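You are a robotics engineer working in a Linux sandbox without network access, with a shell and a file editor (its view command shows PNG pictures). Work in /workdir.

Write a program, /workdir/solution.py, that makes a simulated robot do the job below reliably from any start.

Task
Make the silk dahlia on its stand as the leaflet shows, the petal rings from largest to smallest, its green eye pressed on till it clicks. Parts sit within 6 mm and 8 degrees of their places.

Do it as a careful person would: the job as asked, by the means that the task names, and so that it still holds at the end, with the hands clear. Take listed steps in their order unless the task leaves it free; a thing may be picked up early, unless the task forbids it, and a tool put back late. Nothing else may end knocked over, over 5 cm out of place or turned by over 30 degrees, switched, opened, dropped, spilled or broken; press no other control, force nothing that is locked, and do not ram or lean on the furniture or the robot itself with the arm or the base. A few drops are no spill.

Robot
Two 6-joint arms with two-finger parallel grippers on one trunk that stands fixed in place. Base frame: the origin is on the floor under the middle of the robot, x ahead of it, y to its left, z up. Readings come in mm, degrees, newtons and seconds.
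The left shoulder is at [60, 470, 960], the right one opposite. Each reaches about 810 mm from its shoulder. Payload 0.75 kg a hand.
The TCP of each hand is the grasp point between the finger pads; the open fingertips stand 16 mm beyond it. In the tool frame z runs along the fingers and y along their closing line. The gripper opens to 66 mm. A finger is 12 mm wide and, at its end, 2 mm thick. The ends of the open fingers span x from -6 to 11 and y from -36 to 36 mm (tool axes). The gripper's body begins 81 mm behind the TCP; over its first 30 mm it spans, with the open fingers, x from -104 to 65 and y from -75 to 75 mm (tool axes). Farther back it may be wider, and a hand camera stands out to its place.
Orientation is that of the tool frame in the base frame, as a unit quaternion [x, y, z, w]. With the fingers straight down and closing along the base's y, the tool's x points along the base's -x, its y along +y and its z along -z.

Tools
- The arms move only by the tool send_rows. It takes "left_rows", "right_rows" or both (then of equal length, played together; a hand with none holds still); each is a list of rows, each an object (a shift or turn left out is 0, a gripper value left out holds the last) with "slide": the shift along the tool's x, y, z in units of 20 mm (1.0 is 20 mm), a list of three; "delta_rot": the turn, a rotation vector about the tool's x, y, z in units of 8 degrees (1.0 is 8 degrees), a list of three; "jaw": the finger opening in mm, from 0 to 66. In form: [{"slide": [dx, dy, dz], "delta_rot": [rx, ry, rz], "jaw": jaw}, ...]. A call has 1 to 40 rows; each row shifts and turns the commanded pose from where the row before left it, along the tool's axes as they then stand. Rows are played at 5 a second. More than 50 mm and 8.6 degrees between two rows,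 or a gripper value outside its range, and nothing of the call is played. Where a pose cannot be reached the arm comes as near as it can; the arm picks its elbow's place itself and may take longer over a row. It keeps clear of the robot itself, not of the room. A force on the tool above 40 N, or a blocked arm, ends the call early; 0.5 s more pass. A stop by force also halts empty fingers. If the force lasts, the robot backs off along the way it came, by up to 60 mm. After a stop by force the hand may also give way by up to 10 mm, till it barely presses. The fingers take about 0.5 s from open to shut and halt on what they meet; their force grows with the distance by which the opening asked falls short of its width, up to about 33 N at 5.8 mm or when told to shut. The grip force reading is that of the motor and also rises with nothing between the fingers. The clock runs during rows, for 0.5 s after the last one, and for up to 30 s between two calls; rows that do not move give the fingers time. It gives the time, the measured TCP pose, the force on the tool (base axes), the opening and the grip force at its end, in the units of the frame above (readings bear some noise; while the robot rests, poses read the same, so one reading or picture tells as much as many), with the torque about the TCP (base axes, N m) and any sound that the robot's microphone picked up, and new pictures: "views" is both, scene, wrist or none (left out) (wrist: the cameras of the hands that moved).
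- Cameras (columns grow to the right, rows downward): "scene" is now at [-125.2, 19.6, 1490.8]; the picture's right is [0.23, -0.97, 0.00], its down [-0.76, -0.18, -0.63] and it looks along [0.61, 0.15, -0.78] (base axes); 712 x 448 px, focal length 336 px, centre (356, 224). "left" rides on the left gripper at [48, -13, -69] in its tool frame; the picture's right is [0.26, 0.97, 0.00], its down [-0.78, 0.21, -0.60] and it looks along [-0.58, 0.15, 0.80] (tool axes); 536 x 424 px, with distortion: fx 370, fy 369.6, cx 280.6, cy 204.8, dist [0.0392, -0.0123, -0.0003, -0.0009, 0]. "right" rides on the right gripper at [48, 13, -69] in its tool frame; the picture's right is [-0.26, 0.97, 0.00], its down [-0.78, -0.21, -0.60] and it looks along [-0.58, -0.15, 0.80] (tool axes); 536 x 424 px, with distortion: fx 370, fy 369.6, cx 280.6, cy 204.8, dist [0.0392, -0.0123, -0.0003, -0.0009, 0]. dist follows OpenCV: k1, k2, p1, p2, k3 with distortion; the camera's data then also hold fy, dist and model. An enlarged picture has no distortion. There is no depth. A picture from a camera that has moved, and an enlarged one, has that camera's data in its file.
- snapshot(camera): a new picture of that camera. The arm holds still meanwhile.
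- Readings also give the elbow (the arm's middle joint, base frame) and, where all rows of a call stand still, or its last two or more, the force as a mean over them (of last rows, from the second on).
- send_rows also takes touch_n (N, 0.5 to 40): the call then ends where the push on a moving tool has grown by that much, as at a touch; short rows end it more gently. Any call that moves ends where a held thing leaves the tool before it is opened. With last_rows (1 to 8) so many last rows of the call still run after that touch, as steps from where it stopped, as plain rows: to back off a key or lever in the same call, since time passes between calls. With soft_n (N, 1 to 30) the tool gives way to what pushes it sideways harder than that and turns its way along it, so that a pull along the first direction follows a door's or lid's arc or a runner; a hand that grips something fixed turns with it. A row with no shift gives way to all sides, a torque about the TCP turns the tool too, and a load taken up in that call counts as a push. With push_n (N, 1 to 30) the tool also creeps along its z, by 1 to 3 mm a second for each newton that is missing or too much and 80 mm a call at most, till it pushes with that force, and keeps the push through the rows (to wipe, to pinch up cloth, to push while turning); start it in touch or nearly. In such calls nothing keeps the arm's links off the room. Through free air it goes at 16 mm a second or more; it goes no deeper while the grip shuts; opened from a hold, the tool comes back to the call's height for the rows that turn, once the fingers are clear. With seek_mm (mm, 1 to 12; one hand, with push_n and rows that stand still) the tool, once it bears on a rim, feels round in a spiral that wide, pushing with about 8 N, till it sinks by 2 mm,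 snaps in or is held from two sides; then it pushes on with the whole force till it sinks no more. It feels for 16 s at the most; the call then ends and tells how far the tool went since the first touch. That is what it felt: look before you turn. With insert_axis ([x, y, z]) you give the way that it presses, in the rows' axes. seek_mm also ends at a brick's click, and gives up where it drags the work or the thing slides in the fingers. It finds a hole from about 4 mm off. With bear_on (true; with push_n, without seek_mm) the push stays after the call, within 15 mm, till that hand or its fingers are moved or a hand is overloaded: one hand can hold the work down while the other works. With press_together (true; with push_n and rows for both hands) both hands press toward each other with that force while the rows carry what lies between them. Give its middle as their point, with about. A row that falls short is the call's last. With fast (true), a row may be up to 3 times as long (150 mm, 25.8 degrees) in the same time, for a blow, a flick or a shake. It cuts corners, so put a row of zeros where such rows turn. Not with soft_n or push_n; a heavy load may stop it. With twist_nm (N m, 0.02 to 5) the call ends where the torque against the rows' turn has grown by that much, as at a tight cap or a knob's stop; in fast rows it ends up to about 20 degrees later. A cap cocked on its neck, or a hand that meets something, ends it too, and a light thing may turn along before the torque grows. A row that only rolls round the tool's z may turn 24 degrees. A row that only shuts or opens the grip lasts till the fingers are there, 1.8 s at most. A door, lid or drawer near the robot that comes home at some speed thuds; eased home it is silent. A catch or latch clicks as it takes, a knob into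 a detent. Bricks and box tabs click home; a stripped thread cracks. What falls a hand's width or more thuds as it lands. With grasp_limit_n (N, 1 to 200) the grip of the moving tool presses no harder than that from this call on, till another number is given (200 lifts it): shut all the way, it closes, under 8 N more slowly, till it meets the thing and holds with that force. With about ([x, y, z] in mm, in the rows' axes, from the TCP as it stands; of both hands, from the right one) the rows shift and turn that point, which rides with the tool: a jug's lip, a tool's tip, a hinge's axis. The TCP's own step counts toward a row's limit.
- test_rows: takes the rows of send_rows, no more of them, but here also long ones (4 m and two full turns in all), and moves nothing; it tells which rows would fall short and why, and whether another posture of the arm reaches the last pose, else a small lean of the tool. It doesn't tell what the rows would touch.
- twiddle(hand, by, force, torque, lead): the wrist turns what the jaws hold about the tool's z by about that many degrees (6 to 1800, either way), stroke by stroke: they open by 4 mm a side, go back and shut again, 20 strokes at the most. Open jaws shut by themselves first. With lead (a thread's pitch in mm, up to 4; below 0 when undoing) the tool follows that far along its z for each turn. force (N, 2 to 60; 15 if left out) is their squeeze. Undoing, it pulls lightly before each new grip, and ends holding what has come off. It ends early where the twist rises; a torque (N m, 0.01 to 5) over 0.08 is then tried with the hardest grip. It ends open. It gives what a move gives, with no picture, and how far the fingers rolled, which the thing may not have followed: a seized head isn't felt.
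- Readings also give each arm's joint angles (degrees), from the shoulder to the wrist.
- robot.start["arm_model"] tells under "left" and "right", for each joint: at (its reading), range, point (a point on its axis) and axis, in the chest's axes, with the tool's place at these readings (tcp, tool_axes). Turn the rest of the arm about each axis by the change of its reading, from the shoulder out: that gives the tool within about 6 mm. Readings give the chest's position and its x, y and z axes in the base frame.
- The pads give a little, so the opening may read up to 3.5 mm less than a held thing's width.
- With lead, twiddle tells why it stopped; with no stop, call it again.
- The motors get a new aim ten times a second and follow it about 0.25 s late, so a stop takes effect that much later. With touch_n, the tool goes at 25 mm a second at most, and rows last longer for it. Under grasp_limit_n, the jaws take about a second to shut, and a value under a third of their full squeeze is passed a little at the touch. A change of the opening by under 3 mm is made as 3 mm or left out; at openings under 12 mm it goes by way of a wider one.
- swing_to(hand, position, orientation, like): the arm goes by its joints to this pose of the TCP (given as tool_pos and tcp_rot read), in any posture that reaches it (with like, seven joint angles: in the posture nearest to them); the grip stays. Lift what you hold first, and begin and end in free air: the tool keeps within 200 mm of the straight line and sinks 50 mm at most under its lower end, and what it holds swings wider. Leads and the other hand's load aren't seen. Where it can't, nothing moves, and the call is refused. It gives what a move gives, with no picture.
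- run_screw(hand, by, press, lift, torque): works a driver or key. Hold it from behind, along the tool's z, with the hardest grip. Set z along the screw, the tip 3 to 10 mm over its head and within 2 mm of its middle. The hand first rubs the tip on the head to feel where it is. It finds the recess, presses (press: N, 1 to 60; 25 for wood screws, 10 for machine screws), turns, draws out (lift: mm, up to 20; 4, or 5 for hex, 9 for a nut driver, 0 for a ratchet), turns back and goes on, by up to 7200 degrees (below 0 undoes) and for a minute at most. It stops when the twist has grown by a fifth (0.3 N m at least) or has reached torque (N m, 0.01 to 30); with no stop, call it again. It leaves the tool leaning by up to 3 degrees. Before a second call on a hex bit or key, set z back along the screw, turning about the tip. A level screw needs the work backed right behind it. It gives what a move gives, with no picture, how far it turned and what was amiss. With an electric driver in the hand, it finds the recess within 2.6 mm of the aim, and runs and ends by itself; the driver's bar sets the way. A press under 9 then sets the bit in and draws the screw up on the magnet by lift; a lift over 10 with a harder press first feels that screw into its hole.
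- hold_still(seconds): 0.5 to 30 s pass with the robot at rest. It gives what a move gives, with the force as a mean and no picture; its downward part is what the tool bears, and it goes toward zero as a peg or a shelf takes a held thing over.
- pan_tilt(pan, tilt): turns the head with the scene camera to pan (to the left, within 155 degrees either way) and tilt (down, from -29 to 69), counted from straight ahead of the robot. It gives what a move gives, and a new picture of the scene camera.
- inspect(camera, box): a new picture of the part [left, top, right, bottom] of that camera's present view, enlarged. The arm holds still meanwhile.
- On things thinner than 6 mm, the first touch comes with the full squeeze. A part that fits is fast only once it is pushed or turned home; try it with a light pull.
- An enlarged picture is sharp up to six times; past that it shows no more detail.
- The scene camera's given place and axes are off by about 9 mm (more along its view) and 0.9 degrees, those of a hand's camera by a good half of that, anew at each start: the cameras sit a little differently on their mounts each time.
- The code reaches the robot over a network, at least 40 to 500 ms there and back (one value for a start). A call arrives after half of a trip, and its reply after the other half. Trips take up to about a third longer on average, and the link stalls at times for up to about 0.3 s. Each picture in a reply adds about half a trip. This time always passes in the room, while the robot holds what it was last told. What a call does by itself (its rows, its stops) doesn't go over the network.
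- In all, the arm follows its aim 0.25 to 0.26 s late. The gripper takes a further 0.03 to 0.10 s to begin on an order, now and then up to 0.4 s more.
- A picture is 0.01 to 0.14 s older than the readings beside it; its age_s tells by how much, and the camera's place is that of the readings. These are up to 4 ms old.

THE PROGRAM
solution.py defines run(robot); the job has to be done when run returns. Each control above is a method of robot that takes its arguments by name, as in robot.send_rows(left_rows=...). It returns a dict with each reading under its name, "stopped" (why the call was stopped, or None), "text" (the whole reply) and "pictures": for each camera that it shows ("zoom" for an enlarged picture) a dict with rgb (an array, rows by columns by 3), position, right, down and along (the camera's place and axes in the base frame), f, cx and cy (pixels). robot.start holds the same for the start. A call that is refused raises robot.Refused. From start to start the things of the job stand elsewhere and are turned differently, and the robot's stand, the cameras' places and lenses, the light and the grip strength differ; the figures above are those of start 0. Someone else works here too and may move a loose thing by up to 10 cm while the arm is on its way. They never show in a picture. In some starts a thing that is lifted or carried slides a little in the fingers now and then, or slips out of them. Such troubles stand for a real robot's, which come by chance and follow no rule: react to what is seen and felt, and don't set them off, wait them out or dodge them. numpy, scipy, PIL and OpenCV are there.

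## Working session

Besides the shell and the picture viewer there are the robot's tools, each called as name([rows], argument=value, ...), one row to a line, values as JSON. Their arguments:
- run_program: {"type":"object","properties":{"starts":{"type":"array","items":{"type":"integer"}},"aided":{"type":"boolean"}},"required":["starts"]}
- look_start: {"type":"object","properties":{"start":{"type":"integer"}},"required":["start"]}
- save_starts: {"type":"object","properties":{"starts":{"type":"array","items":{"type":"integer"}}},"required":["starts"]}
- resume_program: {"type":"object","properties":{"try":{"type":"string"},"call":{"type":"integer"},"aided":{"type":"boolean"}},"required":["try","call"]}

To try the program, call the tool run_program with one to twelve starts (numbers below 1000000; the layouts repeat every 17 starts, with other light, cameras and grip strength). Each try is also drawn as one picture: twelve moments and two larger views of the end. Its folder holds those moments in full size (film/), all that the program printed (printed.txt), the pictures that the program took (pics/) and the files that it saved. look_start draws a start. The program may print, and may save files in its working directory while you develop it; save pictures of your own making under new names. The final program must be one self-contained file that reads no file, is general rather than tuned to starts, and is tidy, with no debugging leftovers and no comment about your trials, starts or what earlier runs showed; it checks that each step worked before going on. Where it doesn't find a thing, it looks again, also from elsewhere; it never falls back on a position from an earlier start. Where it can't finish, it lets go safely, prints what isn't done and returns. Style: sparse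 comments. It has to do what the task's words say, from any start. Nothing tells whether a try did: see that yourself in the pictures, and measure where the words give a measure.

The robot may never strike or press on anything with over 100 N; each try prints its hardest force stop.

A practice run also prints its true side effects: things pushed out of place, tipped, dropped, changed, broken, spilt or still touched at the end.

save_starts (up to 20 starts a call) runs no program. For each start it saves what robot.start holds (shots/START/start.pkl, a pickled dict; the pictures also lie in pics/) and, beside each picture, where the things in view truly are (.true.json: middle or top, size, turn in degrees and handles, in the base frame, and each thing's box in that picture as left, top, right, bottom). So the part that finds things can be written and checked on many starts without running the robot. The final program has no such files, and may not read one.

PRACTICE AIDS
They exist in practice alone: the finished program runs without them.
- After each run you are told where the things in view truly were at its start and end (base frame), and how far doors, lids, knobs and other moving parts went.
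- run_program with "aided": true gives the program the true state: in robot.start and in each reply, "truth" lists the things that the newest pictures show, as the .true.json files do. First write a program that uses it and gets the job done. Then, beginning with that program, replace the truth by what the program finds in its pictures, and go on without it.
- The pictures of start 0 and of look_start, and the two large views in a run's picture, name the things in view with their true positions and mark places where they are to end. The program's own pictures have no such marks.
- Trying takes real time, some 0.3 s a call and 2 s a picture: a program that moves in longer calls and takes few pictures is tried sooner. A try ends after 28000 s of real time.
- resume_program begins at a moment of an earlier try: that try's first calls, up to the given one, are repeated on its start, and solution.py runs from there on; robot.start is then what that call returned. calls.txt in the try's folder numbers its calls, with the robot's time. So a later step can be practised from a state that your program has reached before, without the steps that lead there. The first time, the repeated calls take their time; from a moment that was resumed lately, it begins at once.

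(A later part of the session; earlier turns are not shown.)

run_program(starts=[1,2], aided=true)

```text
start 1: the program ran to its end; ended at 1148 s after 830 calls; force stops 0; side effects: none; picture: runs/038_start1/film.png
truly, at the start (base frame, mm): flower stand middle [397.0, -22.0, 760.0], turned 150.0 degrees; dahlia stem middle [570.0, -413.0, 837.0], turned -90.0 degrees; dahlia leaf collar middle [532.0, -295.0, 757.0], turned -90.0 degrees; dahlia leaf collar middle [599.0, -295.0, 757.0], turned -90.0 degrees; dahlia calyx middle [464.0, -254.0, 754.0], turned -90.0 degrees; petal ring middle [564.0, 324.0, 754.0], turned -108.0 degrees; petal ring middle [366.0, 146.0, 758.0], turned -164.0 degrees; petal ring middle [299.0, 351.0, 757.0], turned -160.0 degrees; petal ring middle [561.0, 175.0, 761.0], turned -135.0 degrees; petal ring middle [349.0, -265.0, 762.0], turned 27.0 degrees; petal ring middle [418.0, -447.0, 760.0], turned 105.0 degrees; stamen crown middle [523.0, -434.0, 755.0], turned 156.0 degrees; flower eye middle [593.0, -478.0, 747.0], turned -56.0 degrees; dahlia trimmings board middle [483.0, -334.0, 757.0], turned -90.0 degrees; dahlia parts board middle [452.0, 232.0, 747.0], turned -93.0 degrees
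truly, at the end (base frame, mm): flower stand middle [397.0, -22.0, 760.0], turned 150.0 degrees; dahlia leaf collar middle [398.0, -23.0, 811.0], turned -132.0 degrees; dahlia leaf collar middle [399.0, -23.0, 829.0], turned -39.0 degrees; petal ring middle [399.0, -24.0, 856.0], turned 66.0 degrees; petal ring middle [400.0, -24.0, 869.0], turned -96.0 degrees; petal ring middle [399.0, -24.0, 881.0], turned -82.0 degrees; petal ring middle [400.0, -24.0, 891.0], turned -160.0 degrees; petal ring middle [400.0, -25.0, 900.0], turned -43.0 degrees; petal ring middle [400.0, -25.0, 907.0], turned -105.0 degrees; stamen crown middle [400.0, -25.0, 911.0], turned -119.0 degrees; flower eye middle [406.0, -134.0, 748.0], turned -134.0 degrees; dahlia trimmings board middle [483.0, -334.0, 757.0], turned -90.0 degrees; dahlia leaflet middle [753.0, -85.0, 873.0], turned -89.0 degrees; dahlia parts board middle [452.0, 232.0, 747.0], turned -93.0 degrees
351, in run
    Job(robot).work()
    ~~~~~~~~~~~~~~~^^
  File "solution.py", line 1345, in work
    self.attempt(self.put_on, part)
    ~~~~~~~~~~~~^^^^^^^^^^^^^^^^^^^
  File "solution.py", line 1330, in attempt
    raise Trouble(reason)
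<run_path>.Trouble: a place is out of the right hand's reach

start 2: the program ran to its end; ended at 1321 s after 857 calls; force stops 0; side effects: none; picture: runs/038_start2/film.png
truly, at the start (base frame, mm): flower stand middle [486.0, 19.0, 760.0], turned 12.0 degrees; dahlia stem middle [557.0, -357.0, 837.0], turned -85.0 degrees; dahlia leaf collar middle [531.0, -148.0, 751.0], turned -73.0 degrees; dahlia leaf collar middle [600.0, -186.0, 757.0], turned -76.0 degrees; dahlia calyx middle [531.0, -261.0, 754.0], turned -49.0 degrees; petal ring middle [546.0, 415.0, 754.0], turned 118.0 degrees; petal ring middle [350.0, 174.0, 756.0], turned -91.0 degrees; petal ring middle [315.0, 353.0, 758.0], turned -79.0 degrees; petal ring middle [541.0, 198.0, 761.0], turned -84.0 degrees; petal ring middle [321.0, -212.0, 762.0], turned -65.0 degrees; petal ring middle [379.0, -329.0, 760.0], turned -65.0 degrees; stamen crown middle [391.0, -391.0, 755.0], turned 117.0 degrees; flower eye middle [536.0, -320.0, 755.0], turned 82.0 degrees; dahlia trimmings board middle [464.0, -287.0, 757.0], turned -85.0 degrees; dahlia parts board middle [471.0, 299.0, 747.0], turned -91.0 degrees
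truly, at the end (base frame, mm): flower stand middle [486.0, 19.0, 760.0], turned 12.0 degrees; dahlia stem middle [321.0, 48.0, 776.0], turned 137.0 degrees; dahlia leaf collar middle [313.0, 28.0, 766.0], turned 152.0 degrees; dahlia leaf collar middle [319.0, 43.0, 773.0], turned 165.0 degrees; dahlia calyx middle [325.0, 56.0, 779.0], turned -20.0 degrees; petal ring middle [332.0, 72.0, 788.0], turned 133.0 degrees; petal ring middle [337.0, 84.0, 792.0], turned -49.0 degrees; petal ring middle [342.0, 94.0, 797.0], turned -56.0 degrees; petal ring middle [345.0, 102.0, 801.0], turned 165.0 degrees; petal ring middle [351.0, 113.0, 805.0], turned 152.0 degrees; petal ring middle [350.0, 164.0, 757.0], turned -13.0 degrees; stamen crown middle [391.0, -391.0, 755.0], turned 117.0 degrees; dahlia leaflet middle [757.0, 7.0, 873.0], turned -92.0 degrees; dahlia parts board middle [471.0, 299.0, 747.0], turned -91.0 degrees; dahlia trimmings board middle [464.0, -287.0, 757.0], turned -85.0 degrees
, in run
    Job(robot).work()
    ~~~~~~~~~~~~~~~^^
  File "solution.py", line 1345, in work
    self.attempt(self.put_on, part)
    ~~~~~~~~~~~~^^^^^^^^^^^^^^^^^^^
  File "solution.py", line 1330, in attempt
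    raise Trouble(reason)
<run_path>.Trouble: the stem's tip is not where it was expected
```

```bash
cd /workdir; wc -l src/*.py; cat build.sh; cat tools/p.sh; cat src/a_motion.py src/b_plan.py
```

```text
  281 src/a_motion.py
   85 src/b_plan.py
  140 src/c_view.py
  179 src/d_find.py
   37 src/dev.py
  154 src/e_hand.py
  512 src/g_job.py
 1388 total
#!/bin/bash
# dev build: build.sh [run part]
cd /workdir; cat src/[a-y]_*.py "$@" src/dev.py > solution.py; python3 -m py_compile solution.py
#!/bin/bash
# p.sh start [from-pattern]: printed text of the last run of a start
f=$(ls -d /workdir/runs/*_start$1 | tail -1)/notes.txt
if [ -n "$2" ]; then sed -n "/$2/,\$p" $f; else cat $f; fi
import copy

import cv2
import numpy as np
from scipy import ndimage
from scipy.optimize import least_squares
from scipy.spatial.transform import Rotation

UP = np.array([0.0, 0.0, 1.0])
HANDS = ("left", "right")


class Trouble(Exception):
    """A step did not work."""


def unit(v):
    v = np.asarray(v, float)
    return v / np.linalg.norm(v, axis=-1, keepdims=True)


def norm(v):
    return np.linalg.norm(v, axis=-1)


def turn(vector):
    return Rotation.from_rotvec(vector, degrees=True).as_matrix()


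def turn_of(matrix):
    return Rotation.from_matrix(matrix).as_rotvec(degrees=True)


def angle(a, b):
    return np.degrees(np.arccos(np.clip(np.sum(unit(a) * unit(b), -1), -1, 1)))


def turn_onto(a, b):
    axis = np.cross(a, b)
    return turn(unit(axis) * angle(a, b)) if norm(axis) > 1e-9 else np.eye(3)


def heading(degrees):
    a = np.radians(degrees)
    return np.stack([np.cos(a), np.sin(a), np.zeros_like(a)], -1)


def across(v, axis):
    return v - np.sum(v * axis, -1, keepdims=True) * axis


def cross_axes(axis):
    u = unit(np.cross(axis, [0, 1, 0] if abs(axis[1]) < 0.9 else [1, 0, 0]))
    return u, np.cross(axis, u)


def leaning(axis, toward, lean):
    """Tool axes with the fingers leaning off -axis and the hand camera on top."""
    toward = unit(across(toward, axis))
    c, s = np.cos(np.radians(lean)), np.sin(np.radians(lean))
    x, z = toward * c + axis * s, toward * s - axis * c
    return np.stack([x, np.cross(z, x), z], -1)


def leanings(axis, leans):
    """Tool axes for these leans toward all sides, and the lean of each."""
    return np.array([leaning(axis, toward, lean) for lean in leans for toward in circle(0, axis, 1, 72)]), np.repeat(leans, 72)


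def lean_of(axis):
    """The lean of the fingers against an axis that is given in the tool's frame."""
    return np.degrees(np.arctan2(axis[0], -axis[2]))


class Arm:
    """Kinematics, and moves that allow for the sag and friction of the joints."""

    LOW = np.array([-170, -100, 16, -168, -100, -170.0])
    HIGH = np.array([170, 67, 170, 168, 120, 170.0])

    def __init__(self, robot, hand):
        self.robot, self.hand = robot, hand
        model = robot.start["arm_model"][hand]
        points = np.array(model["point"]) + robot.start["chest position"]
        tcp = np.array(model["tcp"]) + robot.start["chest position"]
        self.shoulder = points[1]
        self.links = norm(np.diff([points[1], points[3], points[5], tcp], axis=0))
        self.crook = np.degrees(np.arctan2(60, 300))
        self.signs = np.array([-1, 1, 1, -1, 1, -1] if hand == "left" else [1] * 6)
        self.side = 1 if hand == "left" else -1
        self.zero, self.aim, self.bias, self.offset = np.zeros(6), np.zeros(6), np.zeros(3), np.zeros(3)
        self.read(robot.start)
        self.fix, self.way, self.heard_click = np.zeros((6, 2)), np.zeros(6), False
        self.aim = self.q + self.slack(self.q)[0]
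        self.doubt = np.tile(np.diag([0.3, 0.15]) ** 2, (6, 1, 1))

    def read(self, reply):
        name = self.hand + "_"
        self.reply = reply
        self.width = reply[name + "gripper_width"]
        self.force = np.array(reply[name + "contact_force"], float)
        self.motors = np.array(reply[name + "joint angles"])[[0, 1, 3, 4, 5, 6]] * self.signs
        self.told = np.array(reply[name + "tool_pos"], float), Rotation.from_quat(reply[name + "tcp_rot"]).as_matrix()
        self.locate(self.told[0] + self.bias, self.told[1])

    def locate(self, p, R):
        """The true pose from one that the motors give."""
        self.motors = self.ik(p + self.offset, R, self.motors)
        self.correct(self.zero)

    def correct(self, zero, shift=0.0):
        """Set the joints' offsets, and shift the whole arm."""
        self.aim, self.zero = self.aim + zero - self.zero, zero
        self.shoulder, self.offset = self.shoulder + shift, self.offset + shift
        self.q = self.motors + self.zero
        self.p, self.R = self.fk(self.q)

    def chain(self, q):
        """Elbow, wrist, TCP and tool axes."""
        q = np.asarray(q, float)
        out = heading(q[..., 0])
        upper, fore = np.radians(q[..., 1:2] + self.crook), np.radians(q[..., 1:2] + q[..., 2:3])
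        elbow = self.shoulder + self.links[0] * (out * np.sin(upper) + UP * np.cos(upper))
        wrist = elbow + self.links[1] * (out * np.sin(fore) + UP * np.cos(fore))
        R = self.forearm(q[..., 0], q[..., 1] + q[..., 2])
        R = R @ Rotation.from_euler("ZYZ", q[..., 3:], degrees=True).as_matrix()
        return elbow, wrist, wrist + self.links[2] * R[..., 2], R

    @staticmethod
    def forearm(waist, slope):
        return Rotation.from_euler("ZY", np.stack([waist, slope], -1), degrees=True).as_matrix()

    def fk(self, q):
        return self.chain(q)[2:]

    def ik(self, p, R, near=None):
        """Joint angles, elbow up; out of reach the elbow comes out straight."""
        a, b, c = self.links
        w = p - c * R[..., 2] - self.shoulder
        far = np.minimum(norm(w), a + b - 1e-6)
        waist = np.degrees(np.arctan2(w[..., 1], w[..., 0]))
        slope = np.degrees(np.arctan2(norm(w[..., :2]), w[..., 2]))
        upper = slope - np.degrees(np.arccos(np.clip((a * a + far * far - b * b) / (2 * a * far), -1, 1)))
        fore = slope + np.degrees(np.arccos(np.clip((b * b + far * far - a * a) / (2 * b * far), -1, 1)))
        M = np.swapaxes(self.forearm(waist, fore), -1, -2) @ R
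        wrist = np.degrees([np.arctan2(M[..., 1, 2], M[..., 0, 2]), np.arccos(np.clip(M[..., 2, 2], -1, 1)),
                            np.arctan2(M[..., 2, 1], -M[..., 2, 0])])
        q = np.stack([waist, upper - self.crook, fore - upper + self.crook, *wrist], -1)
        if near is None:
            return q
        both = np.array([q, q * [1, 1, 1, 1, -1, 1] + [0, 0, 0, 180, 0, 180]])
        both = near + (both - near + 180) % 360 - 180
        return both[np.argmin(norm(both - near))]

    def margin(self, q):
        return np.minimum(q - self.zero - self.LOW, self.HIGH - q + self.zero).min(-1)

    def slack(self, q):
        """Sag and half the friction band of each joint, in degrees of command."""
        load = norm((self.chain(q)[1] - self.shoulder)[:2]) / 420
        sag = np.array([0, -load, -0.5 * np.sin(np.radians(q[1] + q[2])), 0, -0.05, 0])
        band = np.array([0.12, 0.35 + 0.38 * load, 0.43, 0.2, 0.2, 0.22])
        return sag + self.fix[:, 0], np.maximum(band + self.fix[:, 1], 0.03)

    def send(self, aims, jaw=None, rest=1, **options):
        rows = []
        p0, R0 = self.fk(self.aim - self.zero)
        for aim in aims:
            p1, R1 = self.fk(aim - self.zero)
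            rows.append({"slide": (R0.T @ (p1 - p0) / 20).tolist(), "delta_rot": (turn_of(R0.T @ R1) / 8).tolist()})
            p0, R0, self.aim = p1, R1, np.array(aim)
        rows += [{} for _ in range(rest)]
        if jaw is not None:
            rows[0]["jaw"] = float(np.clip(jaw, 0, 66))
        for first in range(0, len(rows), 40):
            self.read(self.robot.send_rows(**{self.hand + "_rows": rows[first:first + 40]}, **options))
            self.heard_click |= any(word in str(self.reply.get("heard")) for word in ("snap", "click"))
            if self.reply["stopped"]:
                self.aim, self.way = self.q, np.zeros(6)
                self.doubt[:, 0, 0] += 1
                raise Trouble(self.reply["stopped"])

    def follow(self, path, jaw=None, **options):
        """Go through joint angles; each joint's command leads by its friction."""
        start, path = self.q, np.array(path)
        ways = np.diff(np.vstack([start, path]), axis=0)
        ways = np.clip(ways * len(path) / [0.03, 0.03, 0.04, 0.1, 0.1, 0.1], -1, 1)
        aims = []
        for q, way in zip([start, *path], [ways[0], *ways]):
            sag, band = self.slack(q)
            aims.append(q + sag + band * way)
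        steps = [self.aim]
        for aim in aims:
            (p0, R0), (p1, R1) = self.fk(steps[-1] - self.zero), self.fk(aim - self.zero)
            parts = int(max(norm(p1 - p0) / 45, norm(turn_of(R0.T @ R1)) / 8.2, np.abs(aim - steps[-1]).max() / 12)) + 1
            steps += list(np.linspace(steps[-1], aim, parts + 1)[1:])
        self.way = ways[-1]
        self.send(steps[1:], jaw, **options)
        self.learn(path[-1] - self.q, ways[-1], norm(path[-1] - start))

    def learn(self, short, way, travel):
        noise = np.array([0.1, 0.1, 0.18, 0.4, 0.3, 0.4]) ** 2
        for j in range(6):
            self.doubt[j] += np.diag([0.03 ** 2 + min(0.008 * travel, 0.3) ** 2, 0.01 ** 2])
            if abs(way[j]) == 1:
                h = np.array([1, way[j]])
                gain = self.doubt[j] @ h / (h @ self.doubt[j] @ h + noise[j])
                self.fix[j] += gain * np.clip(short[j], -2, 2)
                self.doubt[j] -= np.outer(gain, h @ self.doubt[j])

    def line(self, p, R, step):
        spin = turn_of(R @ self.R.T)
        count = int(max(norm(p - self.p) / step, norm(spin) / 6)) + 1
        path = [self.q]
        for s in np.arange(1, count + 1) / count:
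            path.append(self.ik(self.p + (p - self.p) * s, turn(spin * s) @ self.R, path[-1]))
        return np.array(path[1:])

    def move(self, p, R=None, step=20, **options):
        path = self.line(np.asarray(p, float), self.R if R is None else R, step)
        if self.margin(path).min() < min(self.margin(self.q), 0) - 3.5:
            raise Trouble("a pose is out of reach")
        self.follow(path, **options)

    def rise(self, height):
        """Go straight up, or up and inward where the arm is stretched."""
        self.move(self.p + UP * height - heading(self.q[0]) * height * (self.q[2] < 35), step=10)

    def creep(self, goal, point, way=-UP, within=0.4):
        """A short step of a point of the tool: onward with the arm, sideways with the wrist, whose friction is least."""
        miss = goal - self.at(point)
        p, R = self.fk(self.q + 0.01 * np.eye(6)[3:5])
        step = np.linalg.solve(np.vstack([(p + R @ point - self.at(point)) / 0.01, way]).T, miss)
        if norm(across(miss, way)) < within:
            step = np.array([0, 0, miss @ way])
        p, R = self.fk(self.aim)
        aim = self.ik(p + way * max(step[2], 0), R, self.aim)
        aim[3:5] += 0.8 * step[:2]
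        turning = np.where(np.abs(aim - self.aim) > 0.06, np.sign(aim - self.aim), self.way)
        aim[3:5] += 0.125 * (turning - self.way)[3:5] * step[:2].any()
        self.way = turning
        self.send(np.linspace(self.aim, aim, int(norm(miss) / 4) + 2)[1:])

    def lower(self, goal, point, heights, way=-UP, within=0.4):
        """Creep through these heights over the goal; False if something blocks the way."""
        for height in heights:
            self.creep(goal - way * height, point, way, within)
            if self.force[2] > 6.5:
                return False
        return True

    def hover(self, goal, point, height, within, way=-UP):
        for _ in range(8):
            if self.aside(goal, point, way) > within:
                self.creep(goal - way * height, point, way)

    def unload(self):
        """Take the push off the tool, so that it doesn't jump when it comes free."""
        if self.force[2] > 4:
            self.follow([self.q])

    def aside(self, goal, point, way=-UP):
        return norm(across(goal - self.at(point), way))

    def at(self, point):
        return self.p + self.R @ point

    def arc(self, start, goal):
        (p0, R0), (p1, R1) = self.fk(start), self.fk(goal)
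        count = int(max(norm(p1 - p0) / 35, np.abs(goal - start).max() / 7)) + 1
        return np.linspace(start, goal, count + 1)[1:]

    def swing(self, q):
        p, R = self.fk(q - self.zero)
        self.read(self.robot.swing_to(hand=self.hand, position=p.tolist(),
                                      orientation=Rotation.from_matrix(R).as_quat().tolist(),
                                      like=np.insert(q * self.signs, 2, 0).tolist()))
        self.aim = np.array(q, float)

    def grip(self, jaw, **options):
        self.send([], jaw, rest=2, **options)


TABLE = 740.0
AREA = (200, 880), (-640, 660)
PARK = np.array([0, -35, 115, 0, 90, 0.0])
# The hand as balls in tool axes: x, y, z, radius.
HAND_BALLS = np.array(
    [(0, s * y, z, r) for s in (-1, 1) for y, z, r in ((20, -25, 19), (24, -52, 28), (28, -90, 28), (58, -90, 26))]
    + [(52, 0, -76, 27), (-84, 12, -112, 26), (-84, -12, -112, 26), (-50, 0, -115, 24), (0, 0, -92, 30),
       (0, 0, -130, 38), (0, 0, -165, 38), (0, 0, -200, 42)], float)
NO_LOAD = np.array([[0, 0, 8, 8.0]])


def gap_to(points, posts):
    """Distance from points to upright posts (x, y, radius, top); below zero inside."""
    gap = np.full(points.shape[:-1], np.inf)
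    for x, y, radius, top in posts:
        aside, above = norm(points[..., :2] - [x, y]) - radius, points[..., 2] - top
        gap = np.minimum(gap, np.hypot(np.maximum(aside, 0), np.maximum(above, 0)) + np.minimum(np.maximum(aside, above), 0))
    return gap


def body(arm, q, load=np.zeros((0, 4))):
    """Centres and radii of the balls that make up the forearm, the hand and its load."""
    elbow, wrist, tcp, R = arm.chain(np.atleast_2d(q))
    balls = np.vstack([HAND_BALLS, load])
    hand = tcp[:, None] + np.einsum("nij,kj->nki", R, balls[:, :3])
    links = wrist[:, None] + (elbow - wrist)[:, None] * np.linspace(0.15, 1, 6)[:, None]
    return np.concatenate([hand, links], 1), np.r_[balls[:, 3], [38] * 6]


def shadow(arm, q):
    """An arm as posts for the other one to keep off."""
    points, radii = body(arm, q, NO_LOAD)
    return [(x, y, radius + 10, z + radius + 10) for (x, y, z), radius in zip(points[0], radii)]


def clearance(arm, q, posts, load=np.zeros((0, 4))):
    """Least gap between the arm with its load and the table, the robot's platform or the posts."""
    points, radii = body(arm, q, load)
    gap = np.minimum(points[..., 2] - TABLE - 8, gap_to(points, [*posts, (*arm.shoulder[:2], 75, 1000)]))
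    gap = np.minimum(gap, np.hypot(np.maximum(points[..., 0] - 180, 0), np.maximum(points[..., 2] - 836, 0)))
    return (gap - radii).min(1)


def rate_poses(arm, p, R, posts):
    """Joint angles and a cost for each pose; the cost is infinite where it can't be used."""
    q = arm.ik(p, R)
    gap, margin = clearance(arm, q, posts), arm.margin(q)
    cost = (np.maximum(25 - gap, 0) / 8) ** 2 + (np.maximum(14 - margin, 0) / 5) ** 2
    cost += (np.maximum(32 - q[:, 4], 0) / 7) ** 2 + (q[:, 3] / 70) ** 2
    return q, np.where((gap > 3) & (margin > 0) & (q[:, 4] > 12), cost, np.inf)


def route(arm, goal, posts, load=NO_LOAD):
    """A path of joint angles to the goal that keeps off the posts."""
    def lifted(q, height):
        p, R = arm.fk(q)
        path = [q]
        for z in np.arange(p[2] + 30, height + 30, 30):
            for pull in (0, 15, 30, 60):
                spot = np.r_[p[:2], min(z, height)] - heading(q[0]) * pull
                step = arm.ik(spot, R, path[-1])
                if arm.margin(step) > 0:
                    p = spot
                    path.append(step)
                    break
        return path

    ends = arm.fk(np.array([arm.q, goal]))[0]
    tight = clearance(arm, [arm.q, goal], posts, load)
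    best = None
    for height in (0, 830, 880, 930, 970, 1000, 1030, 1060, 1100, 1150):
        rise, fall = lifted(arm.q, height), lifted(goal, height)[::-1]
        path = np.array([*rise[1:], *arm.arc(rise[-1], fall[0]), *fall[1:]])
        dense = np.linspace(np.vstack([arm.q, path[:-1]]), path, 4)[1:].reshape(-1, 6)
        tcp = arm.fk(dense)[0]
        away = norm(tcp[:, None, :2] - ends[:, :2])
        spare = clearance(arm, dense, posts, load) - np.minimum((tight + 0.5 * away).min(1) - 4, 25)
        spare = min(spare.min(), (tcp[:, 2] - np.minimum((ends[:, 2] + away).min(1) - 5, 825)).min())
        if best is None or spare > best[0] + 1:
            best = spare, path
        if spare >= 0:
            break
    return best[1]
```

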